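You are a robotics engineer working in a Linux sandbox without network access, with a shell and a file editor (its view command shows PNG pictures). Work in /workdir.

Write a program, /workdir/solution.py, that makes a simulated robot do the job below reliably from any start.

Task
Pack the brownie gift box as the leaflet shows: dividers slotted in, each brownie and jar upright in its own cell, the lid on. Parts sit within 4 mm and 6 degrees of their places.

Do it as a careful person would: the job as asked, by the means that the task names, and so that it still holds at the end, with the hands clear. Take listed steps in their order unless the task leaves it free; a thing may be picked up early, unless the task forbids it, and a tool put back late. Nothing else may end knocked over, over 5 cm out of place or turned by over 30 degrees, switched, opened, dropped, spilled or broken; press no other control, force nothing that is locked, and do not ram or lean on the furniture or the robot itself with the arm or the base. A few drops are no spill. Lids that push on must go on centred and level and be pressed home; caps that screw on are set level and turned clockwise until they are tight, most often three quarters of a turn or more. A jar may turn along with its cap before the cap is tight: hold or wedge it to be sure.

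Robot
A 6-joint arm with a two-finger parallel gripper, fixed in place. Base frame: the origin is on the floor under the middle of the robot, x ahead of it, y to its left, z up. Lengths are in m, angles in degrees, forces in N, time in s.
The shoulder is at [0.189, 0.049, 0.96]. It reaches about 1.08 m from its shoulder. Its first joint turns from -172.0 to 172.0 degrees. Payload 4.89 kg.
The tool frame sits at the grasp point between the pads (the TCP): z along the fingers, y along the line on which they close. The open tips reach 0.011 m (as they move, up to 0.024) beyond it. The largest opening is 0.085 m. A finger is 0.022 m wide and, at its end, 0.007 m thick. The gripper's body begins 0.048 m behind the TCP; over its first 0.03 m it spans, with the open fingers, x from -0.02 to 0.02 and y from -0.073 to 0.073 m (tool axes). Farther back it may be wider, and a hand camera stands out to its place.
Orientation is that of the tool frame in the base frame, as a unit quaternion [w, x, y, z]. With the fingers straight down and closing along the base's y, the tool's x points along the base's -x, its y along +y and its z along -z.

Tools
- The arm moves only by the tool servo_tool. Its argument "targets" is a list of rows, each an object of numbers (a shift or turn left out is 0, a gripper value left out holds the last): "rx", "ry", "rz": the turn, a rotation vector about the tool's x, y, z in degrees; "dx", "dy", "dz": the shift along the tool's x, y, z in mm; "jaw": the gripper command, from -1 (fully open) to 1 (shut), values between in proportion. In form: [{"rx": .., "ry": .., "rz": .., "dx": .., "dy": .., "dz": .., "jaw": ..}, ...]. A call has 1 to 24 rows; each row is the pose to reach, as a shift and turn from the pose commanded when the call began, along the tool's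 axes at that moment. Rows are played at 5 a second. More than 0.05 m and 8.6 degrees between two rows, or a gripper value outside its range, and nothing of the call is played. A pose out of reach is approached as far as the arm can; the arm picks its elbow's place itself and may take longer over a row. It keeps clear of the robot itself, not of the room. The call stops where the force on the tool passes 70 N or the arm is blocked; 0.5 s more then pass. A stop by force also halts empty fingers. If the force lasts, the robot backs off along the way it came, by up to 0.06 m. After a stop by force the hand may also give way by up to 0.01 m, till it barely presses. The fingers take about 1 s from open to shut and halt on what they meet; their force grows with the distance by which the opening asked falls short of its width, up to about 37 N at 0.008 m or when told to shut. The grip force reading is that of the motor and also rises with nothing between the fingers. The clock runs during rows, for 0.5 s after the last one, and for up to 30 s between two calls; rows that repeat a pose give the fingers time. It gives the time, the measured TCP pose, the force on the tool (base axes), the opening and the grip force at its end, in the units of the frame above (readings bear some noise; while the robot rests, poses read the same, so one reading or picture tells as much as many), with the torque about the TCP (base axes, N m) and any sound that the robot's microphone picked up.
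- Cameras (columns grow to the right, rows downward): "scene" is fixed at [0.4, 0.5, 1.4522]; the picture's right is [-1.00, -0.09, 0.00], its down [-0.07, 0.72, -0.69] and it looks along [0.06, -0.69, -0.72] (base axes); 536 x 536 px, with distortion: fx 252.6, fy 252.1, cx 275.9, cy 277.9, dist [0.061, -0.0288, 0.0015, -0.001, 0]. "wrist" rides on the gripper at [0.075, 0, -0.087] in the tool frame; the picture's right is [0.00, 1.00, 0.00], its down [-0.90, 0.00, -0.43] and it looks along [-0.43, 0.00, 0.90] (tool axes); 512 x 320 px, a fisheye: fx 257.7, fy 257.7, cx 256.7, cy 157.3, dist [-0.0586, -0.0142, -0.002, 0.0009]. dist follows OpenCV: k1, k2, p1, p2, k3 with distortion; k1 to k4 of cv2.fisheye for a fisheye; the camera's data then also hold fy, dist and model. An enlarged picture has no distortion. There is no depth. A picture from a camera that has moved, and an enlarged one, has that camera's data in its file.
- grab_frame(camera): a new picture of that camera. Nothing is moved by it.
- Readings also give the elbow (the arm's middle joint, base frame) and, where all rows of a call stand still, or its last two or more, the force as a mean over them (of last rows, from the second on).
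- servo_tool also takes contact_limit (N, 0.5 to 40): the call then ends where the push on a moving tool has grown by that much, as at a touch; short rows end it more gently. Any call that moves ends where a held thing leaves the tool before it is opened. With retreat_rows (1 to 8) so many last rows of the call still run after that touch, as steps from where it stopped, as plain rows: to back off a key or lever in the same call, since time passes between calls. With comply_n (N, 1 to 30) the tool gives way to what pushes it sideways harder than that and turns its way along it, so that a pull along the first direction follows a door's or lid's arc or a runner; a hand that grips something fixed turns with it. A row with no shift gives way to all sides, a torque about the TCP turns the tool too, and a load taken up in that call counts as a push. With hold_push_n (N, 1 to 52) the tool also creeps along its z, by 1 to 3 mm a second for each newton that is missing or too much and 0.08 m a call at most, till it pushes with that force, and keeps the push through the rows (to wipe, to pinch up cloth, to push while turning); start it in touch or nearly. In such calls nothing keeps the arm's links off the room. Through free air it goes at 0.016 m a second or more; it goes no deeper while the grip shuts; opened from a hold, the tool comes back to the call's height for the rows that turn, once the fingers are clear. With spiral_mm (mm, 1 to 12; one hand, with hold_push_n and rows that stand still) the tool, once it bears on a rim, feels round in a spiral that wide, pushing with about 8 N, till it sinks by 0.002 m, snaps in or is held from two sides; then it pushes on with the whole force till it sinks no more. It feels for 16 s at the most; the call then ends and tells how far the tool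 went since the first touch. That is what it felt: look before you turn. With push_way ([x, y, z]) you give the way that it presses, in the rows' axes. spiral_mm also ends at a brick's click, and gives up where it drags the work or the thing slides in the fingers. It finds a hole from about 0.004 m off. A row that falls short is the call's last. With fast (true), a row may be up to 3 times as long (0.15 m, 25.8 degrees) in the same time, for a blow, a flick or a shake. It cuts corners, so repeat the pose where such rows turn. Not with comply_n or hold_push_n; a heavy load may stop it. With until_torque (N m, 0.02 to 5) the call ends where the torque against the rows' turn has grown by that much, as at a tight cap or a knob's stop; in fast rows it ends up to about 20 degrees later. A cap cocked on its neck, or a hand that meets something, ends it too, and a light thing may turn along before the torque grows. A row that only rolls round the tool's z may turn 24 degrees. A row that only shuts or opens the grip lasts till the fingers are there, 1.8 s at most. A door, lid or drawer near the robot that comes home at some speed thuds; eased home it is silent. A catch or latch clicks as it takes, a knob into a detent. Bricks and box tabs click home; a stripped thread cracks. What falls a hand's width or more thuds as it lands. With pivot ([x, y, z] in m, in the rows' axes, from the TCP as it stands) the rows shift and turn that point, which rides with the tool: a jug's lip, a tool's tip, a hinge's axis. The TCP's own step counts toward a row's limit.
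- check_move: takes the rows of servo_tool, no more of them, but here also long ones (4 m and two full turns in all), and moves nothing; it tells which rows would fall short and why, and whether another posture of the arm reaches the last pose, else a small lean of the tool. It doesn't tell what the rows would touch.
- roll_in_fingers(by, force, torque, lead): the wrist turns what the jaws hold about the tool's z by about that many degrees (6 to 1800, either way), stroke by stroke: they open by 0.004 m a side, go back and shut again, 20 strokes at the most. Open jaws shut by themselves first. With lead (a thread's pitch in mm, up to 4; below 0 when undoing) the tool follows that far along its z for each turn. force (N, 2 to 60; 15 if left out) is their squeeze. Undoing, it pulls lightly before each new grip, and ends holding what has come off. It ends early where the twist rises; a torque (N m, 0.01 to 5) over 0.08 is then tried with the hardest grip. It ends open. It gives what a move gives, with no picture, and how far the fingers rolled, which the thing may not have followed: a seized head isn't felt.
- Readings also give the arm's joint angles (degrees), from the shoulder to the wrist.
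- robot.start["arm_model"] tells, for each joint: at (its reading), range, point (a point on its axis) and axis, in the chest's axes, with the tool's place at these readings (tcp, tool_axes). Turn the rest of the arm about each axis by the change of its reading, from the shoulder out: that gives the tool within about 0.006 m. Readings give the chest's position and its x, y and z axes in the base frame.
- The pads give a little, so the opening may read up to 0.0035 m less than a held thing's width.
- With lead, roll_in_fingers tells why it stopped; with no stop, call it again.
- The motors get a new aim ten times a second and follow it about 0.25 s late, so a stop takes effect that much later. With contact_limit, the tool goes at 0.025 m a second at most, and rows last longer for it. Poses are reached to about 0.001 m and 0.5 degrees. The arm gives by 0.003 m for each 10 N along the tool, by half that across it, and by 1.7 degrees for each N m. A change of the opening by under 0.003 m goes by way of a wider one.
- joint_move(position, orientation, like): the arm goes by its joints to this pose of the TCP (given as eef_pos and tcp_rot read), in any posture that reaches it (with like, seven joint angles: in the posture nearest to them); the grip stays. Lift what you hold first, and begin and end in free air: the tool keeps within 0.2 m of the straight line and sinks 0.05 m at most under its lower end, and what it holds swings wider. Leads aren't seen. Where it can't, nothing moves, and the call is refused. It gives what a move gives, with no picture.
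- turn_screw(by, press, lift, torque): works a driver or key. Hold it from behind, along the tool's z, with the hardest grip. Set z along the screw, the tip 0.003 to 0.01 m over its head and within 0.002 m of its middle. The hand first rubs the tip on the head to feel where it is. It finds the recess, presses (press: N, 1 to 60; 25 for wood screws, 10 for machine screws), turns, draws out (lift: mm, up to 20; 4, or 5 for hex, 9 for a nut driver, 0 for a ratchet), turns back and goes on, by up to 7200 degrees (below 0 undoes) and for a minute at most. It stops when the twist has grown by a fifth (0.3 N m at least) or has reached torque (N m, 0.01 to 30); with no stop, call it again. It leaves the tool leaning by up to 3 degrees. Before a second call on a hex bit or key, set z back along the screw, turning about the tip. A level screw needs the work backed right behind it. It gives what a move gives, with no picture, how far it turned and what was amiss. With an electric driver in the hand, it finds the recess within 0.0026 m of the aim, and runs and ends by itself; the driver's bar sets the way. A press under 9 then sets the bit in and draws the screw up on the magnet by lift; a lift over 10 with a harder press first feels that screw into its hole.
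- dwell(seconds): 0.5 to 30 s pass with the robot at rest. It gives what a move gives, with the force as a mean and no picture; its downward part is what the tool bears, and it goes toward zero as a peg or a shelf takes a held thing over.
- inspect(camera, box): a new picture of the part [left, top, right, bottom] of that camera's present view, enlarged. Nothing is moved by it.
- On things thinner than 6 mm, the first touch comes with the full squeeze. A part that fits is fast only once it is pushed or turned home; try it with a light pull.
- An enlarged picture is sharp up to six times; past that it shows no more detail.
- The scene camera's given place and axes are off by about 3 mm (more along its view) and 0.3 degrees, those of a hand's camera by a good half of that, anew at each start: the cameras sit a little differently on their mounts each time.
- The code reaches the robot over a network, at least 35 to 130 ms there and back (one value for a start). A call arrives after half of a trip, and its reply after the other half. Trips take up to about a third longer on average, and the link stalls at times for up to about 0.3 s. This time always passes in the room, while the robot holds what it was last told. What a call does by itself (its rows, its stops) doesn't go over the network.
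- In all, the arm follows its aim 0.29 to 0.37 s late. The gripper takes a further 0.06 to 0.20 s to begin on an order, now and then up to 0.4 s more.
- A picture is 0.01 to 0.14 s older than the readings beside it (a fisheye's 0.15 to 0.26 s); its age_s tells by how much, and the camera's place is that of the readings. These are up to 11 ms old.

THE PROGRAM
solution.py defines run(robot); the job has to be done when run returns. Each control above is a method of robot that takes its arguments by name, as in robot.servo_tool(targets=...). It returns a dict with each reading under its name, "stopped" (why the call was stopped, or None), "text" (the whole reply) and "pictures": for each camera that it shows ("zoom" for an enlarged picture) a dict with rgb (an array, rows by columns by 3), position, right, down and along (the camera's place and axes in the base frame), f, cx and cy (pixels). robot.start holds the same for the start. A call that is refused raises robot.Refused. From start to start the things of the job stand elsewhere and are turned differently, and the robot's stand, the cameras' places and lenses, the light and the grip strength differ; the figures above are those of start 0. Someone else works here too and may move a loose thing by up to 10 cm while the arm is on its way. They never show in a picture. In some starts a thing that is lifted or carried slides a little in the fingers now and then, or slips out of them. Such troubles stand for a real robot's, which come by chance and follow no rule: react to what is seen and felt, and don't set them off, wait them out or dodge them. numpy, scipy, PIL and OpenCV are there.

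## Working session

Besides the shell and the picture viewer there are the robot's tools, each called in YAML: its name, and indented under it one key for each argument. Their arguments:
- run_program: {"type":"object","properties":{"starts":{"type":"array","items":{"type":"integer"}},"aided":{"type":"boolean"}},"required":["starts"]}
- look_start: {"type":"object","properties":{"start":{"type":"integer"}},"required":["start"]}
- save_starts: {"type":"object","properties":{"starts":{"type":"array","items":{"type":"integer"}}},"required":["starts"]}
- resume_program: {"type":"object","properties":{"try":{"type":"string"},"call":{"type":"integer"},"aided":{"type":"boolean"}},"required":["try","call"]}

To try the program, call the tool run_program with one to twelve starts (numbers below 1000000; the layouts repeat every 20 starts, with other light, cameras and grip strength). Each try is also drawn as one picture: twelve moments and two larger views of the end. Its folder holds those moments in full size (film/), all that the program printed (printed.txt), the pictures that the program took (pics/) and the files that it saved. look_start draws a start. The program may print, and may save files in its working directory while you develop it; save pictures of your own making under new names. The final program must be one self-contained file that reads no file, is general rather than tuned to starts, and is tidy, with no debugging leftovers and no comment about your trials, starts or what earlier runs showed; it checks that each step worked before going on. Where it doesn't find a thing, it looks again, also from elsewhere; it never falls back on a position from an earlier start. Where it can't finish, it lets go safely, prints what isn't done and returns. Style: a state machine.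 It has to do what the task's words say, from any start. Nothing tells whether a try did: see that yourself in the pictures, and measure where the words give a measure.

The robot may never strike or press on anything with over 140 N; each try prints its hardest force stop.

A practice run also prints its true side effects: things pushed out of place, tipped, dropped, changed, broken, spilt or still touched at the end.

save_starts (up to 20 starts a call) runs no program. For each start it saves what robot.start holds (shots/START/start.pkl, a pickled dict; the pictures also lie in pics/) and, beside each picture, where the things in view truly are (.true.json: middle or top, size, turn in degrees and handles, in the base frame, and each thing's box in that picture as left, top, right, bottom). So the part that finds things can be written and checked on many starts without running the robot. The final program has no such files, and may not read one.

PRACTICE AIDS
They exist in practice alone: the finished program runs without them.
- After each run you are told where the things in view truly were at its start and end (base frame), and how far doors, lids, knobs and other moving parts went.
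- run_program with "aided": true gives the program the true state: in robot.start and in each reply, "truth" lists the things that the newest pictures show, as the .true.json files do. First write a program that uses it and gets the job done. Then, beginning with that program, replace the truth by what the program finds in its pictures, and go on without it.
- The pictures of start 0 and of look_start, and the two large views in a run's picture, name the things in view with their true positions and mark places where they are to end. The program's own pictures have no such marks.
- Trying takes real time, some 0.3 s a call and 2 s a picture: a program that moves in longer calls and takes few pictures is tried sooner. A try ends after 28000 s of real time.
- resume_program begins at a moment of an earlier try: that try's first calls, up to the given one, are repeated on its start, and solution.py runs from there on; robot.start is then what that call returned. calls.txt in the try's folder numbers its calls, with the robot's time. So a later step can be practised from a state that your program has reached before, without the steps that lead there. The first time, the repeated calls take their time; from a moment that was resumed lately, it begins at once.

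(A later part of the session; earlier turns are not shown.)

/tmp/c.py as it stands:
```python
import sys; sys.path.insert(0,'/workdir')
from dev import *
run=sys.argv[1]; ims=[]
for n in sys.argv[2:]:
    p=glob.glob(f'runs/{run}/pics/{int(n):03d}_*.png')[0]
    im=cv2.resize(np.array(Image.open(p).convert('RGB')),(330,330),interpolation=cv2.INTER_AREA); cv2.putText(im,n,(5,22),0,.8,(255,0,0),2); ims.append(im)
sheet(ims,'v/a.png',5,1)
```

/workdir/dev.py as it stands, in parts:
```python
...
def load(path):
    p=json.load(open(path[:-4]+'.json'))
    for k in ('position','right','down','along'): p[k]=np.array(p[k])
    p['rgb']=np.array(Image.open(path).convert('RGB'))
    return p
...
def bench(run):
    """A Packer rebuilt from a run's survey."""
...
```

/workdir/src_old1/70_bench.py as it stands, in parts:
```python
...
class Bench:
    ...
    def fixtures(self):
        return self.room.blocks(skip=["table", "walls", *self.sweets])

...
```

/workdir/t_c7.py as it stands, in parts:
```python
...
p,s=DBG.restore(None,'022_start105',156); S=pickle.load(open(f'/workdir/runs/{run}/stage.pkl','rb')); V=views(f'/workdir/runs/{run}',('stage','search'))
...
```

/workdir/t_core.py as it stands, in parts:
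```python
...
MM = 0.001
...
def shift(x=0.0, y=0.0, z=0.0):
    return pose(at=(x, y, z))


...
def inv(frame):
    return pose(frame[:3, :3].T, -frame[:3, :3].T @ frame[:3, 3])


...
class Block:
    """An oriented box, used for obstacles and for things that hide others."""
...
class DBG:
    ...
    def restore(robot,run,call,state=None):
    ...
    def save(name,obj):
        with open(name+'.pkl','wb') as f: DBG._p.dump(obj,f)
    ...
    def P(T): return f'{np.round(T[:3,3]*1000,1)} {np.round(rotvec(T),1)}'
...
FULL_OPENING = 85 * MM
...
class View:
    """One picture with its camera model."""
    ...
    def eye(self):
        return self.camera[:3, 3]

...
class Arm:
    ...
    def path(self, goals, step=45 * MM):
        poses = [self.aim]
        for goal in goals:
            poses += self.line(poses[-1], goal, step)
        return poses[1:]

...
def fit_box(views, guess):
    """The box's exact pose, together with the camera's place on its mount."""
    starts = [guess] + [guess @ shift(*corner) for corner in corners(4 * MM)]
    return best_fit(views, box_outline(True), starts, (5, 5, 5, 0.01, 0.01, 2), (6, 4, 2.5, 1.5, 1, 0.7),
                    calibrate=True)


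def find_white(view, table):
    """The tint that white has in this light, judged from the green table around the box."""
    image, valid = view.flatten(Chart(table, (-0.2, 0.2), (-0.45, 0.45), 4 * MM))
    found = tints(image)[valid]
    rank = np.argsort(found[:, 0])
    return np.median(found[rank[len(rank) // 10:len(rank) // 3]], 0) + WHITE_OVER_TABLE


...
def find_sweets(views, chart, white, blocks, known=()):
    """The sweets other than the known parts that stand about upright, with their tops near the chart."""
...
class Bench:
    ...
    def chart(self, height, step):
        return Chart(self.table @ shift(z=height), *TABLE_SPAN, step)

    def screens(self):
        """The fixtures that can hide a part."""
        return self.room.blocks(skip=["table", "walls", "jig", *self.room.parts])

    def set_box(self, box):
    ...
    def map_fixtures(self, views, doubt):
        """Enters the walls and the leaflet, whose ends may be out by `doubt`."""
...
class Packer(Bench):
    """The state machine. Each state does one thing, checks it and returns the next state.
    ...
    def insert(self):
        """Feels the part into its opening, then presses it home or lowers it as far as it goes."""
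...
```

```bash
cd /workdir && ls runs/064_start155/pics | grep png | tr '\n' ' '; cat dev.py | head -80; cat src/30_view.py | sed -n 1,75p; cat src/20_arm.py
```

```text
000_scene.png 000_wrist.png 004_zoom.png 005_wrist.png 008_zoom.png 012_zoom.png 017_zoom.png 021_zoom.png 025_zoom.png 030_zoom.png 034_zoom.png 039_zoom.png 043_zoom.png 048_zoom.png 053_zoom.png 058_zoom.png 063_zoom.png 074_zoom.png 086_zoom.png 091_zoom.png 101_zoom.png 118_zoom.png 129_zoom.png 134_zoom.png 144_zoom.png 155_zoom.png 159_zoom.png 169_zoom.png 180_zoom.png 185_zoom.png 194_zoom.png 205_zoom.png 210_zoom.png 215_zoom.png 224_zoom.png 230_zoom.png 236_zoom.png 237_zoom.png 241_zoom.png 246_zoom.png 255_zoom.png 261_zoom.png 267_zoom.png 268_zoom.png 272_zoom.png 282_zoom.png 292_zoom.png 297_zoom.png 304_zoom.png 305_zoom.png 309_zoom.png 318_zoom.png 328_zoom.png 333_zoom.png 339_zoom.png 340_zoom.png 344_zoom.png 353_zoom.png 367_zoom.png 374_zoom.png 387_zoom.png 393_zoom.png 399_zoom.png 400_zoom.png 404_zoom.png 409_zoom.png 415_zoom.png 435_zoom.png 439_zoom.png 443_zoom.png 447_zoom.png 451_zoom.png 456_zoom.png 460_zoom.png 464_zoom.png 468_zoom.png 474_zoom.png 479_zoom.png 503_zoom.png 507_zoom.png 512_zoom.png 516_zoom.png 520_zoom.png 525_zoom.png 529_zoom.png 533_zoom.png 537_zoom.png 541_zoom.png 545_zoom.png 551_zoom.png 574_zoom.png 578_zoom.png 583_zoom.png 587_zoom.png 591_zoom.png 595_zoom.png 599_zoom.png 604_zoom.png 609_zoom.png 614_zoom.png 619_zoom.png 623_zoom.png 627_zoom.png 631_zoom.png 635_zoom.png 639_zoom.png 643_zoom.png 647_zoom.png import numpy as np, cv2, json, pickle, glob
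from PIL import Image
def load(path):
    p=json.load(open(path[:-4]+'.json'))
    for k in ('position','right','down','along'): p[k]=np.array(p[k])
    p['rgb']=np.array(Image.open(path).convert('RGB'))
    return p
def proj(p,X):
    X=np.asarray(X,float)
    R=np.array([p['right'],p['down'],p['along']])
    c=(X-p['position'])@R.T
    m=p.get('model')
    f=p['f'];fy=p.get('fy',f)
    if m=='fisheye':
        r=np.hypot(c[...,0],c[...,1])+1e-12;th=np.arctan2(r,c[...,2]);k=p['dist']
        td=th*(1+k[0]*th**2+k[1]*th**4+k[2]*th**6+k[3]*th**8)
        x,y=c[...,0]/r*td,c[...,1]/r*td
        x=np.where(th<1.15,x,99)
    else:
        z=np.maximum(c[...,2],1e-6)
        x,y=c[...,0]/z,c[...,1]/z
        if m=='radial':
            k1,k2,p1,p2,k3=p['dist'];r2=x*x+y*y;g=1+k1*r2+k2*r2**2+k3*r2**3
            x,y=np.where(r2<2.5,x*g+2*p1*x*y+p2*(r2+2*x*x),99),y*g+p1*(r2+2*y*y)+2*p2*x*y
    return np.stack([f*x+p['cx'],fy*y+p['cy']],-1)
def ortho(p,z,x0,x1,y0,y1,res):
    xs=np.arange(x1,x0,-res);ys=np.arange(y1,y0,-res)
    X,Y=np.meshgrid(xs,ys,indexing='ij')
    uv=proj(p,np.stack([X,Y,np.full_like(X,z)],-1)).astype(np.float32)
    return cv2.remap(p['rgb'],uv[...,0],uv[...,1],cv2.INTER_LINEAR)
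def scatter(groups,out,xr,yr,size=800):
    from PIL import ImageDraw
    im=Image.new('RGB',(size,size),'white'); d=ImageDraw.Draw(im)
    cols=['red','green','blue','orange','magenta','black','cyan','brown','gray','purple','olive','teal','gold']
    f=lambda x,y:((x-xr[0])/(xr[1]-xr[0])*size,size-(y-yr[0])/(yr[1]-yr[0])*size)
    for t in np.arange(-3,3,.2):
        d.line([f(t,yr[0]),f(t,yr[1])],fill='#ddd'); d.line([f(xr[0],t),f(xr[1],t)],fill='#ddd')
        d.text((f(t,0)[0],size-12),f'{t:.1f}',fill='black'); d.text((0,f(0,t)[1]),f'{t:.1f}',fill='black')
    for k,(n,L) in enumerate(groups.items()):
        for x,y in L: u,v=f(x,y); d.ellipse([u-2,v-2,u+2,v+2],fill=cols[k%13])
        d.text((40,10+12*k),n,fill=cols[k%13])
    im.save(out)
def views(run,tags=None):
    """Views of a run with their tags."""
    import t_core as C
    metas=[]
    with open(f'{run}/views.pkl','rb') as f:
        while True:
            try: metas.append(pickle.load(f))
            except EOFError: break
    if tags: metas=[m for m in metas if m['tag'] in tags or m['n'] in tags]
    ims={}
    for p in sorted(glob.glob(f'{run}/pics/*.png')):
        a=np.array(Image.open(p).convert('RGB')); ims[int(a.astype(int).sum())]=(a,p)
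    out=[]
    for m in metas:
        if m['key'] not in ims: continue
        v=C.View(dict(m['pic'],rgb=ims[m['key']][0]),m['correction'],m['opening']); v.tag=m['tag']; v.n=m['n']; v.path=ims[m['key']][1]; v.meta=m
        out.append(v)
    return out
def draw(v,items,scale=1,im=None):
    """items: (outline or points, pose, colour)"""
    import t_core as C
    if im is None: im=cv2.resize(v.rgb,None,fx=scale,fy=scale,interpolation=cv2.INTER_CUBIC)
    for o,P,c in items:
        pts=C.apply(P,o.points if hasattr(o,'points') else o)
        if hasattr(o,'points'):
            ray=C.unit(v.eye-pts); n=C.unit(np.cross(ray,o.along@P[:3,:3].T)); n*=np.sign((n*(o.out@P[:3,:3].T)).sum(1))[:,None]
            pts=(pts+n*o.radius[:,None])[o.turned_to(C.apply(C.inv(P),v.eye))]
        if not len(pts): continue
        for u in (v.project(pts)+.5)*scale-.5:
            if np.abs(u).max()<5000: cv2.circle(im,(int(u[0]*16),int(u[1]*16)),14,c,-1,cv2.LINE_AA,4)
    return im
def sheet(ims,out,cols=3,scale=1):
    h=max(i.shape[0] for i in ims);w=max(i.shape[1] for i in ims)
    W=np.zeros((h*((len(ims)+cols-1)//cols),w*cols,3),np.uint8)
    for k,i in enumerate(ims): W[h*(k//cols):h*(k//cols)+i.shape[0],w*(k%cols):w*(k%cols)+i.shape[1]]=i
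    if scale!=1: W=cv2.resize(W,None,fx=scale,fy=scale,interpolation=cv2.INTER_AREA)
    Image.fromarray(W).save(out)
def bench(run):

# ---------------------------------------------------------------- pictures

def logs(colours):
    return np.log(np.maximum(colours, 0) + 8)


def lookup(image, pixels, blend=cv2.INTER_NEAREST):
    grid = np.clip(pixels, -9, 9999).astype(np.float32).reshape(-1, pixels.shape[-2], 2)
    found = cv2.remap(image, grid, None, blend, borderMode=cv2.BORDER_REPLICATE)
    return found.reshape(*pixels.shape[:-1], *image.shape[2:])


class View:
    """One picture with its camera model."""

    def __init__(self, picture, correction=np.eye(4), opening=None):
        self.rgb = np.asarray(picture["rgb"])
        self.colour = self.rgb.astype(np.float32)
        axes = np.array([picture["right"], picture["down"], picture["along"]], float).T
        self.given = pose(Rotation.from_matrix(axes).as_matrix(), picture["position"])
        self.camera = self.given @ correction
        self.tool = self.given @ inv(CAMERA_MOUNT)
        self.focal = np.array([picture["f"], picture.get("fy", picture["f"])], float)
        self.centre = np.array([picture["cx"], picture["cy"]], float)
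        self.lens, self.dist = picture.get("model"), picture.get("dist")
        self.size = np.array(self.rgb.shape[1::-1])
        self.hand = [] if opening is None else [b.moved(self.tool) for b in hand_blocks(opening)]

    @property
    def eye(self):
        return self.camera[:3, 3]

    def corrected(self, correction):
        other = copy.copy(self)
        other.camera = self.given @ correction
        return other

    def project(self, points):
        return self.project_local(apply(inv(self.camera), points))

    def project_local(self, local):
        flat = local[..., :2] / np.maximum(local[..., 2:], 1e-4)
        r2 = (flat ** 2).sum(-1, keepdims=True)
        if self.lens == "fisheye":
            r = np.sqrt(r2) + 1e-9
            angle = np.arctan(r)
            bent = angle * np.polyval([*self.dist[::-1], 1], angle ** 2)
            flat = np.where(angle < 1.08, flat / r * bent, 9.0)
        elif self.lens:
            k1, k2, p1, p2, k3 = self.dist
            x, y = flat[..., :1], flat[..., 1:]
            skew = np.concatenate([2 * p1 * x * y + p2 * (r2 + 2 * x * x),
                                   2 * p2 * x * y + p1 * (r2 + 2 * y * y)], -1)
            flat = np.where(r2 < 2.5, flat * np.polyval([k3, k2, k1, 1], r2) + skew, 9.0)
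        return flat * self.focal + self.centre

    def inside(self, pixels, border=2):
        return ((pixels > border) & (pixels < self.size - 1 - border)).all(-1)

    def sees(self, points, blocks=(), margin=1 * MM):
        seen = self.inside(self.project(points))
        for block in self.hand:
            seen &= ~block.hides(self.eye, points, margin)
        for block in blocks:
            seen &= ~block.hides(self.eye, points)
        return seen

    def sample(self, pixels):
        """Colours at these pixels."""
        return lookup(self.colour, pixels, cv2.INTER_CUBIC)

    def free_mask(self, blocks=()):
        """The pixels that neither the hand nor these blocks cover."""
        mask = np.ones(self.rgb.shape[:2], np.uint8)

# ---------------------------------------------------------------- hand and arm

FULL_OPENING = 85 * MM
FINGERS_DOWN = turn(y=180)
CAMERA_MOUNT = pose(Rotation.from_euler("ZXZ", [-90, 25.5, 180], degrees=True).as_matrix(),
                    (0.075, 0, -0.087))


def tip_reach(opening):
    """How far the finger tips stand beyond the TCP; they swing on a parallel linkage."""
    link = 57.5 * MM
    return np.sqrt(link ** 2 - (opening / 2 - 5.7 * MM) ** 2) - 33 * MM


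def hand_blocks(opening):
    """The gripper at this opening as boxes in the tool frame; the two pads come first."""
    w, tip = opening / 2 / MM, tip_reach(opening) / MM
    finger = [((-11, w, tip - 38), (11, w + 7.5, tip)),
              ((-8, w + 7, tip - 38), (8, w + 14, tip - 17)),
              ((-14, w + 1, tip - 58), (14, w + 22, tip - 34)),
              ((-14, w + 12, -62), (14, w + 33, tip - 43)),
              ((-20, 6, -92), (20, w + 16, tip - 40)),
              ((-14, 24, -96), (14, 69, -58))]
    parts = [(np.multiply(low, (1, side, 1)), np.multiply(high, (1, side, 1)))
             for low, high in finger for side in (1, -1)]
    parts.append(((-32, -43, -142), (32, 43, -64)))
    return [Block.between(np.multiply(low, MM), np.multiply(high, MM)) for low, high in parts]


@functools.cache
def hand_skin(opening):
    """Points on everything that rides on the flange, in the tool frame."""
    extras = [Block.between((-0.017, -0.017, -0.036), (0.017, 0.017, 0), CAMERA_MOUNT),
              Block.between((0.03, -0.008, -0.135), (0.085, 0.008, -0.105)),
              Block.between((-0.062, -0.024, -0.155), (-0.03, 0.024, -0.078))]
    blocks = hand_blocks(opening)
    return np.vstack([b.skin(0.008) for b in blocks[:2]] + [b.skin(0.018) for b in blocks[2:] + extras])


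class Kinematics:
    """Closed-form model of the arm in its elbow-up, wrist-down posture."""

    def __init__(self, start):
        model = start["arm_model"]
        point, axis = np.array(model["point"]), np.array(model["axis"])
        self.foot = np.array(start["chest position"]) + point[0]
        across = axis[1]

        def span(a, b):
            return np.linalg.norm(np.cross(point[b] - point[a], across))

        self.upper, self.fore = span(1, 3), span(3, 4)
        self.sideways = (point[5] - point[0]) @ across
        self.outward = abs((point[6] - point[5]) @ axis[5])
        self.to_tcp = (np.array(model["tcp"]) - point[5]) @ axis[6]
        self.range = np.array(model["range"])

    def solve(self, tool):
        """Returns the joint angles and the arm as spheres, or None out of reach."""
        along = tool[:3, 2]
        wrist = tool[:3, 3] - along * self.to_tcp - self.foot
        radius = np.hypot(*wrist[:2])
        if radius < self.sideways + 0.03:
            return None
        pan = np.arctan2(wrist[1], wrist[0]) - np.arcsin(self.sideways / radius)
        out = np.array([np.cos(pan), np.sin(pan), 0])
        across = np.cross(UP, out)
        neck = unit(np.cross(along, across))
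        knuckle = wrist - neck * self.outward
        r, h = knuckle @ out, knuckle[2]
        reach = np.hypot(r, h)
        bend = (reach ** 2 - self.upper ** 2 - self.fore ** 2) / (2 * self.upper * self.fore)
        if abs(bend) > 1:
            return None
        bend = np.arccos(bend)
        lift = np.arctan2(r, h) - np.arctan2(self.fore * np.sin(bend),
                                             self.upper + self.fore * np.cos(bend))
        elbow = self.upper * (out * np.sin(lift) + UP * np.cos(lift))
        pitch = lift + bend - np.arctan2(-neck[2], neck @ out)
        swing = np.arccos(along @ across)
        roll = np.arctan2(-tool[:3, 1] @ -neck, -tool[:3, 0] @ neck)
        angles = np.degrees([pan, lift, 0, bend, pitch, swing, roll])
        inner = knuckle - across * self.sideways
        links = [(across * 0.138, elbow + across * 0.138, 0.062),
                 (elbow + across * 0.15, elbow, 0.068),
                 (elbow, inner, 0.048),
                 (inner - across * 0.016, knuckle, 0.05),
                 (knuckle - neck * 0.018, wrist, 0.05),
                 (wrist - along * 0.018, wrist + along * 0.09, 0.048)]
        steps = np.linspace(0, 1, 7)[:, None]
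        centres = np.vstack([a + steps * (b - a) for a, b, _ in links]) + self.foot
        return angles, centres, np.repeat([radius for _, _, radius in links], len(steps))

    def slack(self, angles):
        """Degrees left to the nearest joint limit."""
        room = np.minimum(angles - self.range[:, 0], self.range[:, 1] - angles)
        return room[self.range[:, 1] > self.range[:, 0]].min()
```

```bash
cd /workdir && python /tmp/c.py 064_start155 30 34 39 43 48 53 58 63 74 404 409 415 435 439 474 479 503 551 574 647; sed -n 80,140p dev.py; cat t_mc.py
```

```text
def bench(run):
    """A Packer rebuilt from a run's survey."""
    import t_core as C, re, types
    s=int(re.search(r'start(\d+)',run).group(1))
    import os
    st=pickle.load(open(f'/workdir/shots/{s if os.path.exists(f"/workdir/shots/{s}") else s%20}/start.pkl','rb'))
    b=C.Packer(types.SimpleNamespace(start=st,Refused=KeyError))
    box,corr=pickle.load(open(run+'/box.pkl','rb')); b.set_box(box); b.arm.correction=corr
    b.all=views(run); first=[v for v in b.all if v.tag=='find_box'][-1]
    b.white=C.find_white(first,b.table); b.sv=[v for v in b.all if v.tag=='survey']
    b.map_fixtures(b.sv+[first],0)
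    return b
from t_core import *
import re,time,sys,glob,pickle
DBG.log=staticmethod(lambda *a:None); DBG.save=staticmethod(lambda *a:None)
def load(run):
    call=int(re.findall(r'^locate long #(\d+)',open(f'runs/{run}/log.txt').read(),re.M)[0])
    p,_=DBG.restore(None,run,call,'locate'); p.arm.reaches=lambda *a:True
    return p
order=['jar','toffee','pistachio','raspberry','blondie']
if __name__=='__main__':
  rng=np.random.default_rng(1); fails=[]; n=0; t0=time.time()
  for run in [r[5:] for r in sorted(glob.glob('runs/045_*'))]+['060_start120']:
    p=load(run); allp=[q for q in p.room.parts if not isinstance(q,Divider)]
    for part in [q for q in allp if isinstance(q,Sweet)]:
        for k in range(8):
            others=[q for q in allp if q is not part and (q.kind=='lid' or order.index(q.kind)>order.index(part.kind))]
            a=rng.uniform(0,2*np.pi); d=rng.uniform(.04,.1)
            new=part.at(shift(d*np.cos(a),d*np.sin(a))@part.pose@turn(z=rng.uniform(-20,20)))
            p.room.parts=others
            pts=new.blocks[0].skin(0.01)
            if min(b.distance(pts).min() for b in p.room.blocks(skip=['table']))<0.004 or (inv(p.table)@new.pose)[0,3]<-0.19: continue
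            p.room.parts=others+[new]; n+=1
            plan=p.room.plan_grasp(new)
            if plan is None:
                near={k:round(min(b.distance(pts).min() for b in v)*1000) for k,v in [*p.room.fixtures.items(),*((q.kind[:3]+str(i),q.blocks) for i,q in enumerate(others))] if k!='table'}
                print(run,part.kind,DBG.P(inv(p.table)@new.pose),{k:v for k,v in near.items() if v<100},flush=True)
                fails.append((run,part.kind,new.pose,[(type(q).__name__,q.kind,q.pose) for q in others]))
  print(len(fails),'of',n,time.time()-t0); pickle.dump(fails,open('/tmp/fails.pkl','wb'))
```

View /workdir/v/a.png

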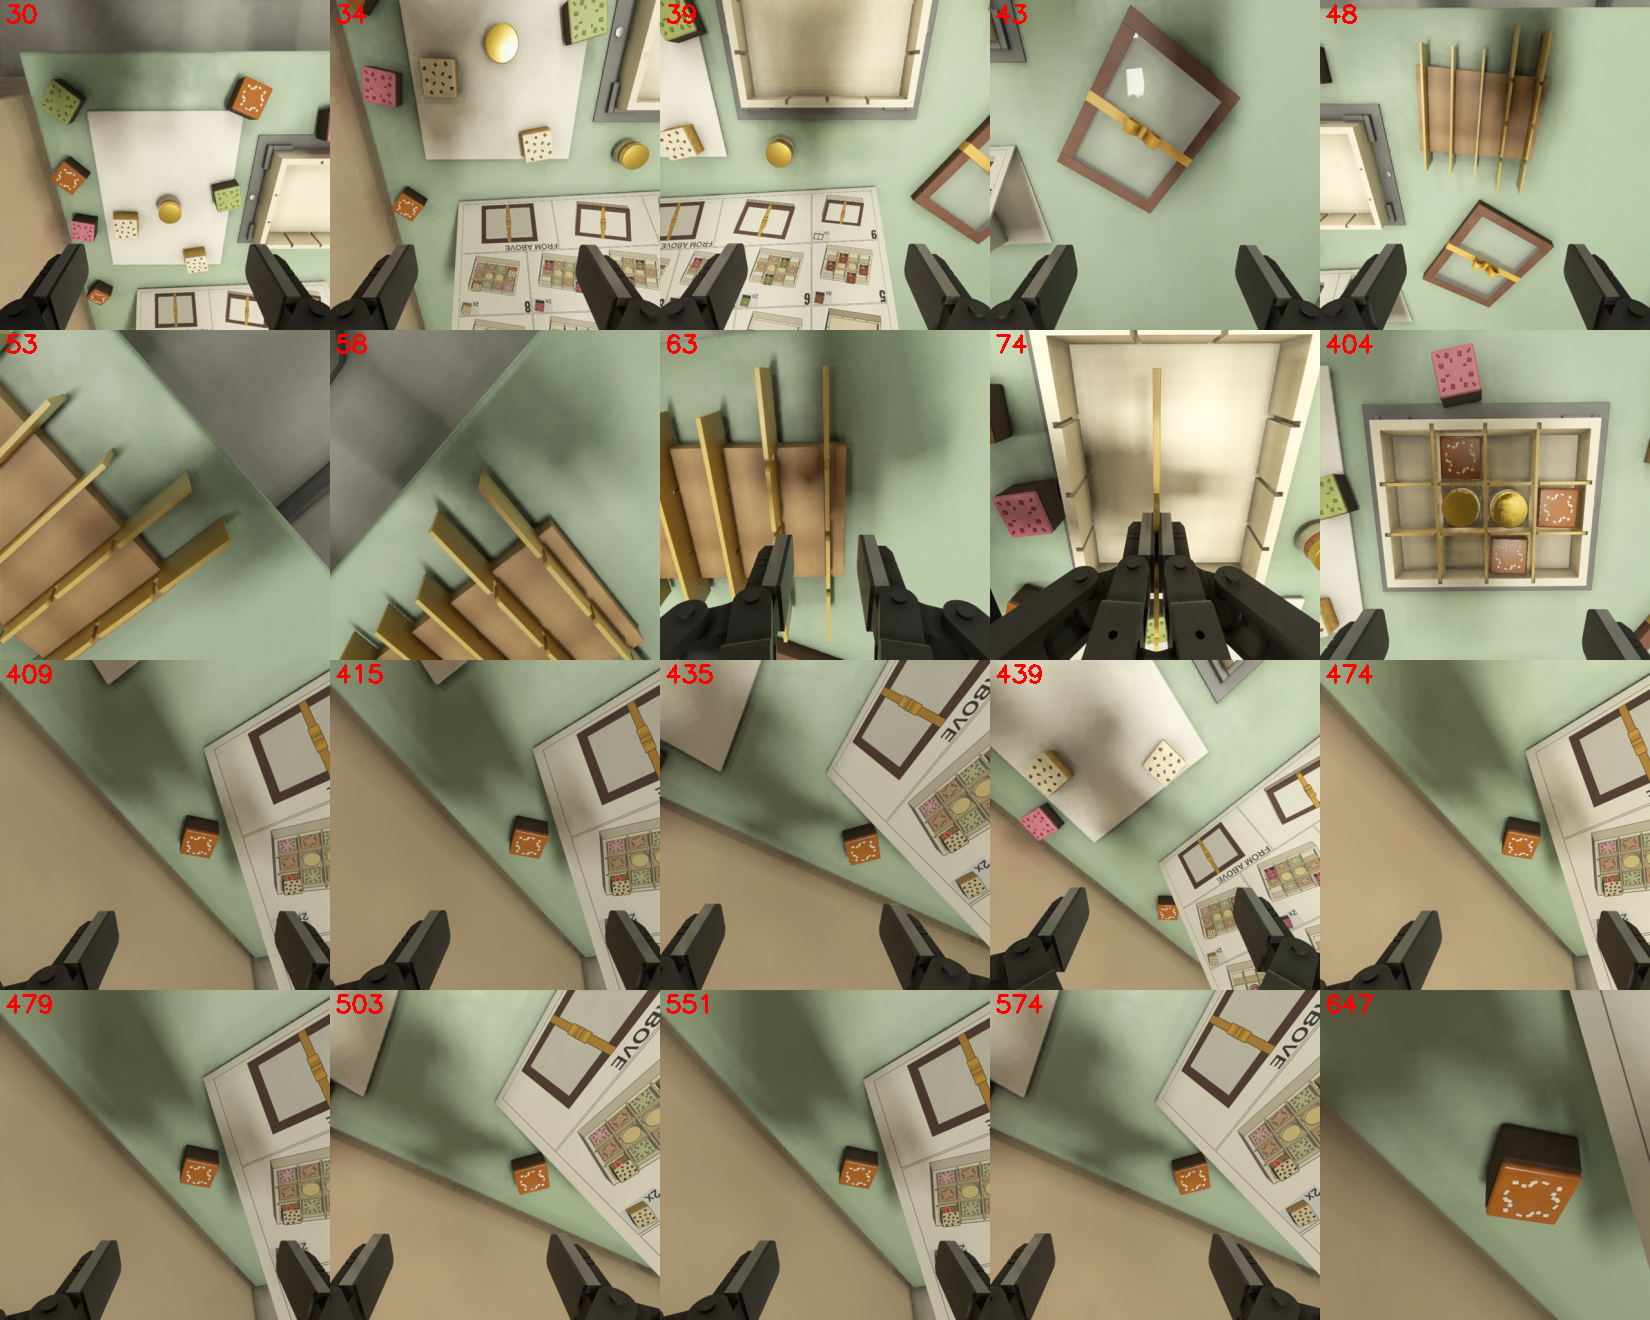

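```bash
cd /workdir && cat > t_155.py <<'EOF'
from t_core import *
import dev, types, pickle
DBG.log=staticmethod(lambda *a:print(*a)); DBG.save=staticmethod(lambda *a:None)
R='runs/064_start155/pics/'
st=pickle.load(open('runs/065_start155/start.pkl','rb'))
def V(n,corr=np.eye(4),k='zoom'):
    v=View(dev.load(f'{R}{n:03d}_{k}.png'),corr,FULL_OPENING); v.n=n; return v
def make():
    p=Packer(types.SimpleNamespace(start=st,Refused=KeyError))
    box,_=pickle.load(open('runs/065_start155/box.pkl','rb'))
    p.set_box(box); first=V(5,k='wrist'); p.white=find_white(first,p.table)
    fit=fit_box([V(n) for n in (8,12,17,21)],box); p.set_box(fit.pose); corr=fit.correction
    views=[V(n,corr) for n in (25,30,34,39,43,48)]
    p.map_fixtures(views+[first],0.01); p.arm.reaches=lambda *a:True
    return p,corr,views
if __name__=='__main__':
    p,corr,views=make()
    q=dev.bench('runs/065_start155')
    for b in (p,q):
        for k in ('walls','leaflet'):
            for bl in b.room.fixtures[k]: print(k,DBG.P(inv(b.table)@bl.frame),np.round(bl.half*1000))
    DBG.log=staticmethod(lambda *a:None)
    for n in (34,409,415,435,474,479,503,551,574,647):
        f=find_sweets([V(n,corr)],p.chart(0.034,1.5*MM),p.white,p.screens())
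        print(n,[(s.kind,DBG.P(s.pose),DBG.P(inv(p.table)@s.pose)) for s in f if s.kind=='toffee'])
EOF
python t_155.py; sed -n 460,500p runs/065_start155/log.txt
```

```text
walls [ 400. -958.  450.] [0. 0. 0.] [600. 500. 550.]
walls [ 400. 1184.  450.] [0. 0. 0.] [600. 500. 550.]
leaflet [ 311.6 -127.7  127.4] [-1.  30.   3.8] [  5. 220. 150.]
leaflet [ 337.2 -126.    45. ] [ 0.  -0.   3.9] [ 45. 220.  45.]
walls [ 400. -958.  450.] [0. 0. 0.] [600. 500. 550.]
walls [ 400. 1184.  450.] [0. 0. 0.] [600. 500. 550.]
leaflet [ 311.7 -130.3  127.3] [-0.9 30.   3.2] [  5. 210. 150.]
leaflet [ 337.3 -128.8   44.9] [-0.   0.   3.2] [ 45. 210.  45.]
34 [('toffee', '[ 895.9 -511.5  770.4] [ 3.8  1.1 50.4]', '[ 238.5 -418.9   30.7] [ 3.9  1.1 50.8]')]
409 [('toffee', '[ 985.3 -478.   772. ] [ 4.8  2.4 47.9]', '[ 327.7 -384.7   32.4] [ 4.8  2.4 48.3]')]
415 [('toffee', '[ 983.1 -478.8  773.1] [ 7.  -1.7 52. ]', '[ 325.4 -385.6   33.5] [ 7.  -1.7 52.4]')]
435 []
474 [('toffee', '[ 985.2 -478.2  771.8] [ 4.8  2.4 47.9]', '[ 327.5 -384.9   32.1] [ 4.8  2.4 48.3]')]
479 [('toffee', '[ 984.9 -478.2  772.1] [ 4.8  2.4 48. ]', '[ 327.2 -385.    32.4] [ 4.8  2.4 48.4]')]
503 []
551 [('toffee', '[ 985.  -478.2  772.1] [ 4.8  2.4 48. ]', '[ 327.4 -385.    32.4] [ 4.8  2.4 48.4]')]
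574 []
647 [('toffee', '[ 982.5 -475.7  772.2] [-4.4  1.  46.8]', '[ 324.8 -382.5   32.5] [-4.4  1.  47.2]')]
SEAT 390 toff 1.0 -0.8 0.5 2 
record_box toffee #334
      route 20 1
    t394.6 n17 [695.9 -91.4 976.5] err[-0.2  0.2 -0.1] F[-0.14, 0.33, 0.03] T[0.0, -0.01, -0.05] w85.2 g0.1    
    view 60 record_box
locate toffee #338
      plan toffee 3.8 (7.4, 270.0, 50.0, -12.0, 0.0, 0.062, 0.041, 0.012, 0.0, 0.0)
      route 20 1
    t398.6 n15 [ 889.9 -505.4  851.9] err[-1.9 -0.6 -0. ] F[0.19, -0.3, -0.06] T[-0.01, -0.04, 0.0] w61.8 g0.1    
    view 61 locate
      remeasure toffee 0.91 0.78 [ 1.2  2.3 -0. ] [-3.7  0.5  0.2] z 0.0006 lean 0.5
grasp toffee #343
      plan toffee 4.3 (5.4, 270.0, 30.0, -12.0, 0.0, 0.062, 0.041, 0.012, 0.0, 0.0)
      route 20 2
    t404.9 n24 [ 825.3 -401.   827.4] err[ 1.  -0.  -0.4] F[0.3, -0.4, -0.8] T[0.04, -0.02, 0.01] w61.8 g0.2    
    t406.8 n6 [ 893.2 -502.9  810.2] err[1.  1.3 1.6] F[0.03, -0.19, 0.18] T[-0.02, 0.0, 0.01] w61.8 g0.0    
    t408.9 n3 [ 893.3 -504.7  783.5] err[ 1.1 -0.5 -0.1] F[0.05, -0.22, -0.07] T[0.01, 0.01, 0.01] w61.8 g0.0 {'contact_limit': 6}   
    t410.8 n3 [ 893.4 -504.9  784.3] err[ 0.9 -0.5  0.7] F[-0.05, -0.01, 1.4] T[-0.02, -0.03, 0.0] w41.0 g18.2    
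    t412.7 n6 [ 893.5 -505.6  854.1] err[ 1.  -1.2  0.5] F[0.3, -0.8, -0.7] T[-0.03, 0.04, 0.04] w41.0 g18.0    
carry toffee #354
      route 20 1
    t416.3 n14 [ 660.5 -162.   853. ] err[-0.1 -0.1 -1.1] F[-0.21, 0.09, -0.45] T[0.0, -0.03, 0.03] w41.0 g17.8    
align toffee #356
    view 62 align
      held 0.96 0.0 [ 0.3 -2.6 -0.5] [-0.4  0.5  0.7]
insert toffee #357
    t417.9 n3 [ 660.3 -159.5  852. ] err[-0.1 -0.2  0.4] F[-0.35, 0.07, -0.72] T[-0.02, 0.02, 0.02] w41.0 g18.7    
    t420.2 n8 [ 661.2 -160.   833.8] err[ 0.8 -0.7  0.2] F[0.26, -0.13, -0.44] T[0.0, 0.02, 0.05] w41.0 g17.9 {'contact_limit': 5}   
    t422.9 n10 [ 660.4 -159.7  823.4] err[ 0.  -0.4 -0.2] F[-0.2, 0.13, -0.49] T[0.0, 0.01, 0.04] w41.0 g18.4 {'contact_limit': 5}   
    t425.0 n7 [ 659.5 -159.1  810. ] err[-0.9  0.2  1.1] F[-0.11, 0.28, -0.61] T[-0.01, 0.0, 0.0] w41.0 g17.9 {'contact_limit': 5}   
      insert True [-0.9  0.2 18.4] [-0.1  0.1 -0.1] 1.1 [ 0.6 -0.1 -0.4]
confirm toffee #361
    view 63 confirm
      confirm 0.99 [-0.   0.9  0.5] [ 0.1  0.2 -0.5]
release toffee #362
    t426.8 n3 [ 659.6 -159.   810. ] err[-0.6  0.3  0.9] F[-0.08, -0.34, -0.04] T[0.0, 0.0, -0.04] w51.3 g0.0    
    t427.6 n1 [ 659.2 -160.4  850.8] err[-1.  -1.1  1.7] F[-0.4, -0.3, 0.1] T[-0.02, 0.02, 0.01] w51.3 g0.0    
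check toffee #364
      route 20 1
    t430.4 n10 [ 659.9 -218.1  880.5] err[-0.5  0.   0.7] F[-0.12, 0.2, 0.26] T[0.02, 0.02, 0.02] w85.1 g0.1    
    view 64 check
```

```bash
cd /workdir && cat src/05_dbg.py main_corner.py build.sh final.sh; cat src/50_motion.py
```

```text
class DBG:
    import pickle as _p
    n=0; ncall=0; tag=''; quiet=False
    @staticmethod
    def call(arm,batch,options):
        r=arm.reply; e=inv(batch[-1])@arm.tool
        sol=arm.kinematics.solve(arm.tool)
        dj=np.abs(sol[0]-r['joint angles']).max() if sol else -1
        DBG.log(f"    t{r['time']} n{len(batch)} {np.round(arm.tool[:3,3]*1000,1)} err{np.round((arm.tool[:3,3]-batch[-1][:3,3])*1000,1)} F{r.get('mean force',r['contact_force'])} T{r['ft_torque']} w{r['grip_width']*1000:.1f} g{r['finger_force']}",options or '',f'DJ{dj:.1f} {r["joint angles"]} {np.round(sol[0],1) if sol else 0}' if dj>2 or dj<0 else '',r['stopped'] or '',{k:v for k,v in r.items() if k not in DBG.known} or '')
    known=('mean force','stopped','text','time','eef_pos','tcp_rot','contact_force','ft_torque','grip_width','finger_force','joint angles','elbow',"joints allow a turn about the tool's z of",'chest position','chest axes','truth','pictures')
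    @staticmethod
    def view(arm,view,picture):
        DBG.n+=1
        d={k:v for k,v in picture.items() if k!='rgb'}
        with open('views.pkl','ab') as f: DBG._p.dump(dict(n=DBG.n,pic=d,correction=arm.correction,opening=arm.opening,tag=DBG.tag,time=arm.reply['time'],key=int(view.rgb.astype(int).sum()),truth=arm.reply.get('truth')),f)
        view.n=DBG.n
        DBG.log(f"    view {DBG.n} {DBG.tag}")
    class Count:
        def __init__(s,r): s.r=r; s.start=r.start; s.Refused=r.Refused
        def __getattr__(s,n):
            f=getattr(s.r,n)
            def g(**k):
                out=f(**k)
                if n!='check_move' or DBG.count_checks: DBG.ncall+=1
                return out
            return g
    count_checks=True
    @staticmethod
    def snap(p,name):
        import copy
        d={k:v for k,v in p.__dict__.items() if k not in('robot','arm','room','views','fallback','overview') and not callable(v)}
        strip=lambda q:(type(q).__name__,q.kind,q.pose) if isinstance(q,Part) else [strip(x) for x in q] if isinstance(q,list) else q
        def flat(q):
            if isinstance(q,Part): return ('PART',type(q).__name__,q.kind,q.pose)
            if isinstance(q,Block): return ('BLOCK',q.frame,q.half)
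            if isinstance(q,Hold): return ('HOLD',*q)
            if isinstance(q,list): return [flat(x) for x in q]
            if isinstance(q,dict): return {k:flat(x) for k,x in q.items()}
            return q
        a=p.arm
        with open('states.pkl','ab') as f: DBG._p.dump(flat(dict(call=DBG.ncall,state=name,p=d,room=dict(parts=p.room.parts,fixtures=p.room.fixtures,hub=p.room.hub),arm=dict(correction=a.correction,offsets=a.offsets,aim=a.aim,jaw=a.jaw,landings=a.landings))),f)
    @staticmethod
    def restore(robot,run,call,state=None):
        import glob,re,types
        def back(q):
            if isinstance(q,tuple) and q and isinstance(q[0],str):
                if q[0]=='PART': return globals()[q[1]](q[2],q[3])
                if q[0]=='BLOCK': return Block(q[1],q[2])
                if q[0]=='HOLD': return Hold(*q[1:])
            if isinstance(q,list): return [back(x) for x in q]
            if isinstance(q,dict): return {k:back(x) for k,x in q.items()}
            return q
        with open(f'/workdir/runs/{run}/states.pkl','rb') as f:
            while True:
                s=DBG._p.load(f)
                if s['call']==call and state in(None,s['state']): break
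        s=back(s); n=int(re.search(r'start(\d+)',run).group(1))
        st=DBG._p.load(open(f'/workdir/runs/{run}/start.pkl','rb'))
        p=Packer(types.SimpleNamespace(start=st,Refused=KeyError)); DBG.ncall=call
        if robot: p.robot=p.arm.robot=DBG.Count(robot); p.arm.reply=robot.start
        p.__dict__.update(s['p']); p.room.__dict__.update(s['room']); p.arm.__dict__.update(s['arm']); p.fallback=p.recover
        p.room.parts=[p.part if p.part is not None and type(q) is type(p.part) and np.allclose(q.pose,p.part.pose) else q for q in p.room.parts]
        DBG.save('start',st); DBG.save('box',(p.box,p.arm.correction))
        return p,getattr(p,s['state'])
    @staticmethod
    def save(name,obj):
        with open(name+'.pkl','wb') as f: DBG._p.dump(obj,f)
    @staticmethod
    def log(*a):
        with open('log.txt','a') as f: print(*a,file=f)
    @staticmethod
    def P(T): return f'{np.round(T[:3,3]*1000,1)} {np.round(rotvec(T),1)}'
    @staticmethod
    def seat(*a): DBG.log('SEAT',*a)
    @staticmethod
    def say(*a,**k): DBG.log(*a); print(*a,**k)
np.set_printoptions(suppress=True)


def run(robot):
    p,_=DBG.restore(robot,'060_start120',384,'locate')
    p.arm.aim=p.arm.tool; p.arm.jaw=p.arm.opening
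    n=len(p.steps); p.steps=p.steps[:1]
    p.last_seen=shift(0.807,-0.428,0.77)
    p.room.parts=[q for q in p.room.parts if q.kind!='toffee']
    p.run(p.search)
#!/bin/bash
# build.sh [main]: development build
cd /workdir; cat src/10_geom.py src/05_dbg.py $(ls src/[2-9]*.py) $1 > solution.py; cp solution.py t_core.py
#!/bin/bash
# builds the clean program into $1 (default solution.py)
out=${1:-solution.py}
cat src/00_head.txt src/10_geom.py src/[2-9]*.py | grep -v '# DBG$' > $out
python -m py_compile $out && grep -c DBG $out; awk 'length>120{n++} END{print n+0, "long lines of", NR}' $out
python -m pyflakes $out 2>/dev/null

# ---------------------------------------------------------------- motion

MOST_ROWS = 24


class Arm:
    """Moves the tool to poses in the base frame and takes the hand camera's pictures."""

    def __init__(self, robot):
        self.robot, self.reply = robot, robot.start
        self.kinematics = Kinematics(robot.start)
        self.correction = np.eye(4)
        self.lens = View(robot.start["pictures"]["wrist"], opening=robot.start["grip_width"])
        self.offsets = [self.lens.tool[:3, 3] - robot.start["eef_pos"]]
        self.aim, self.landings = self.tool, 1
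        self.jaw = self.opening

    @property
    def tool(self):
        """The measured pose, in the same terms as the hand camera's pose."""
        w, x, y, z = self.reply["tcp_rot"]
        return pose(Rotation.from_quat([x, y, z, w]).as_matrix(),
                    self.reply["eef_pos"] + np.mean(self.offsets, 0))

    @property
    def opening(self):
        return self.reply["grip_width"]

    @property
    def force(self):
        return np.array(self.reply["contact_force"])

    def line(self, start, goal, step=45 * MM):
        """Poses from start to goal that turn the way the wrist's roll joint allows."""
        (swing_a, yaw_a), (swing_b, yaw_b) = (swing_twist(t @ FINGERS_DOWN) for t in (start, goal))
        change = wrap(yaw_b - yaw_a)
        a, b = self.kinematics.solve(start), self.kinematics.solve(goal)
        if a is not None and b is not None:
            by_joints = (b[0][0] - b[0][6]) - (a[0][0] - a[0][6])
            change += 360 * np.round((by_joints - change) / 360)
        angle = np.hypot(change, np.linalg.norm(swing_b - swing_a))
        rows = max(apart(start, goal) / step, angle / 7.5)
        shares = np.linspace(0, 1, max(int(np.ceil(rows)), 1) + 1)[1:]
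        if rows > 1:
            shares = np.concatenate([[0.3 * shares[0]], shares[:-1], [1 - 0.3 * shares[0], 1]])
        return [shift(*start[:3, 3] + s * (goal[:3, 3] - start[:3, 3]))
                @ turn(z=yaw_a + s * change) @ turn(*swing_a + s * (swing_b - swing_a)) @ FINGERS_DOWN
                for s in shares]

    def path(self, goals, step=45 * MM):
        poses = [self.aim]
        for goal in goals:
            poses += self.line(poses[-1], goal, step)
        return poses[1:]

    def rows(self, poses):
        """The rows for these poses; their turns run on past half a turn."""
        rows, angles, jaw = [], np.zeros(3), np.clip(1 - 2 * self.jaw / FULL_OPENING, -1, 1)
        for step in inv(self.aim) @ np.array(poses):
            short = rotvec(step)
            angles = min(short, short - 360 * unit(short), key=lambda new: np.linalg.norm(new - angles))
            rows.append(dict(zip(("dx", "dy", "dz", "rx", "ry", "rz", "jaw"),
                                 map(float, [*step[:3, 3] / MM, *angles, jaw]))))
        return rows

    def reaches(self, *goals):
        """Asks the robot whether it gets through these poses without meeting itself or a limit."""
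        poses = self.path(goals)
        stride = len(poses) // MOST_ROWS + 1
        answer = self.robot.check_move(targets=self.rows(poses[::-stride][::-1]))  # DBG
        if "would fall short" in answer: DBG.log('      NOREACH', DBG.P(goals[-1]), answer["text"][:120])  # DBG
        return "would fall short" not in answer  # DBG
        return "would fall short" not in self.robot.check_move(targets=self.rows(poses[::-stride][::-1]))

    def follow(self, poses, opening=None, **options):
        """Plays the poses as rows; tells whether it got to the end without a stop."""
        if opening is not None:
            self.jaw = opening
        for first in range(0, len(poses), MOST_ROWS):
            batch = poses[first:first + MOST_ROWS]
            self.reply = self.robot.servo_tool(targets=self.rows(batch), **options)
            DBG.call(self, batch, options)  # DBG
            if self.reply["stopped"] or any(key.startswith("out of reach") for key in self.reply):
                self.aim, self.landings = self.tool, 1
                return False
            self.note_landing(batch[-1], at_rest=len(batch) > 1 and np.allclose(batch[-1], batch[-2]))
            if "hold_push_n" in options:
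                self.aim, self.landings = self.tool, 1
        return True

    def note_landing(self, target, at_rest):
        """Each landing scatters a little; their mean tells where the arm really aims."""
        way = apart(self.aim, target)
        self.aim = target.copy()
        if way > 0.1:
            self.landings = min(self.landings, 1)
        if at_rest and way > 0.5 * MM and np.linalg.norm(self.force) < 2.5:
            self.landings += 1
            self.aim[:3, 3] += (self.tool[:3, 3] - target[:3, 3]) / self.landings

    def move(self, *goals, step=45 * MM, rest=2, **options):
        poses = self.path(goals, step)
        return self.follow(poses + [poses[-1]] * rest, **options)

    def grip(self, opening):
        return self.follow([self.aim] * 3, opening=opening)

    def look(self, points=None):
        """A hand camera picture: the whole view, or enlarged to hold these points."""
        if points is None:
            picture = self.robot.grab_frame(camera="wrist")["pictures"]["wrist"]
        else:
            local = apply(inv(self.tool @ CAMERA_MOUNT @ self.correction), points)
            flat = np.clip(local[:, :2] / np.maximum(local[:, 2:], 0.01), [-1.1, -0.7], [1.1, 0.7])
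            low, high = flat.min(0) - 0.02, flat.max(0) + 0.02
            middle, half = (low + high) / 2, np.clip((high - low).max() / 2, 0.11, 0.9)
            rim = middle + half * np.array([[-1, -1], [-1, 1], [1, -1], [1, 1]])
            rim /= np.maximum(np.linalg.norm(rim, axis=1, keepdims=True) / 1.8, 1)
            pixels = self.lens.project_local(np.column_stack([rim, np.ones(4)]))
            box = [pixels[:2, 0].max(), pixels[::2, 1].max(), pixels[2:, 0].min(), pixels[1::2, 1].min()]
            box = np.clip(box, 0, np.tile(self.lens.size, 2))
            picture = self.robot.inspect(camera="wrist", box=box.tolist())["pictures"]["zoom"]
        view = View(picture, self.correction, self.opening)
        DBG.view(self, view, picture)  # DBG
        self.offsets.append(view.tool[:3, 3] - self.reply["eef_pos"])
        return view
```

```bash
cd /workdir && cat > main_155.py <<'EOF'


def run(robot):
    import sys; sys.path.insert(0,'/workdir'); import pickle
    p,_=DBG.restore(robot,'065_start155',338,'locate')
    d=pickle.load(open('/workdir/v/s155.pkl','rb'))
    p.set_box(d['box']); p.arm.correction=d['corr']; DBG.save('box',(p.box,p.arm.correction))
    p.room.fixtures['leaflet']=[Block(*b) for b in d['leaflet']]
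    p.arm.aim=p.arm.tool; p.arm.jaw=p.arm.opening
    p.steps=p.steps[:1]
    p.room.parts=[q for q in p.room.parts if q.kind!='toffee']
    p.last_seen=shift(0.896,-0.509,0.77)
    p.setbacks=1
    oldrise=p.rise
    def rise():
        p.robot.grab_frame(camera='wrist'); p.robot.grab_frame(camera='scene'); oldrise()
    p.rise=rise
    p.run(p.search)
EOF
python - <<'EOF'
from t_155 import *
p,corr,views=make()
pickle.dump(dict(box=p.box,corr=corr,leaflet=[(b.frame,b.half) for b in p.room.fixtures['leaflet']]),open('v/s155.pkl','wb'))
EOF
./build.sh main_155.py
```

```text
(no output)
```

resume_program:
  try: "064_start155"
  call: 367

```text
start 155: the program ran to its end; ended at 612 s after 141 calls; force stops 0; side effects: none; picture: runs/066_start155/film.png
truly, at the start (base frame, m): long gold divider middle [0.578, 0.253, 0.762], turned -6.0 degrees; long gold divider middle [0.575, 0.217, 0.762], turned -6.0 degrees; short gold divider middle [0.571, 0.182, 0.762], turned -6.0 degrees; short gold divider middle [0.568, 0.146, 0.762], turned -6.0 degrees; short gold divider middle [0.564, 0.11, 0.762], turned -6.0 degrees; toffee sauce jar middle [0.674, -0.354, 0.763], turned 112.0 degrees; toffee sauce jar middle [0.808, -0.16, 0.757], turned 52.0 degrees; toffee brownie middle [0.896, -0.509, 0.755], turned -40.0 degrees; toffee brownie middle [0.508, -0.036, 0.755], turned -4.0 degrees; toffee brownie middle [0.505, -0.25, 0.758], turned -21.0 degrees; toffee brownie middle [0.616, -0.512, 0.755], turned 134.0 degrees; pistachio brownie middle [0.649, -0.26, 0.761], turned -165.0 degrees; pistachio brownie middle [0.508, -0.499, 0.755], turned -129.0 degrees; raspberry brownie middle [0.718, -0.509, 0.755], turned 168.0 degrees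; raspberry brownie middle [0.536, -0.118, 0.757], turned -169.0 degrees; blondie middle [0.793, -0.302, 0.761], turned 11.0 degrees
truly, at the end (base frame, m): long gold divider middle [0.636, -0.091, 0.765], turned -90.0 degrees; long gold divider middle [0.686, -0.091, 0.765], turned -90.0 degrees; short gold divider middle [0.661, -0.091, 0.765], turned 0.0 degrees; short gold divider middle [0.661, -0.141, 0.765], turned 0.0 degrees; short gold divider middle [0.662, -0.041, 0.765], turned 0.0 degrees; toffee sauce jar middle [0.66, -0.117, 0.765], turned 108.0 degrees; toffee sauce jar middle [0.662, -0.067, 0.765], turned 55.0 degrees; toffee brownie middle [0.66, -0.165, 0.763], turned -90.0 degrees; toffee brownie middle [0.712, -0.067, 0.763], turned -2.0 degrees; toffee brownie middle [0.612, -0.115, 0.763], turned -1.0 degrees; toffee brownie middle [0.661, -0.016, 0.763], turned 89.0 degrees; pistachio brownie middle [0.63, -0.265, 0.761], turned -167.0 degrees; pistachio brownie middle [0.498, -0.502, 0.755], turned -126.0 degrees; raspberry brownie middle [0.718, -0.509, 0.755], turned 168.0 degrees; raspberry brownie middle [0.536, -0.118, 0.757], turned -169.0 degrees; blondie middle [0.772, -0.312, 0.761], turned 9.0 degrees
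The box is packed and its lid is on.
```

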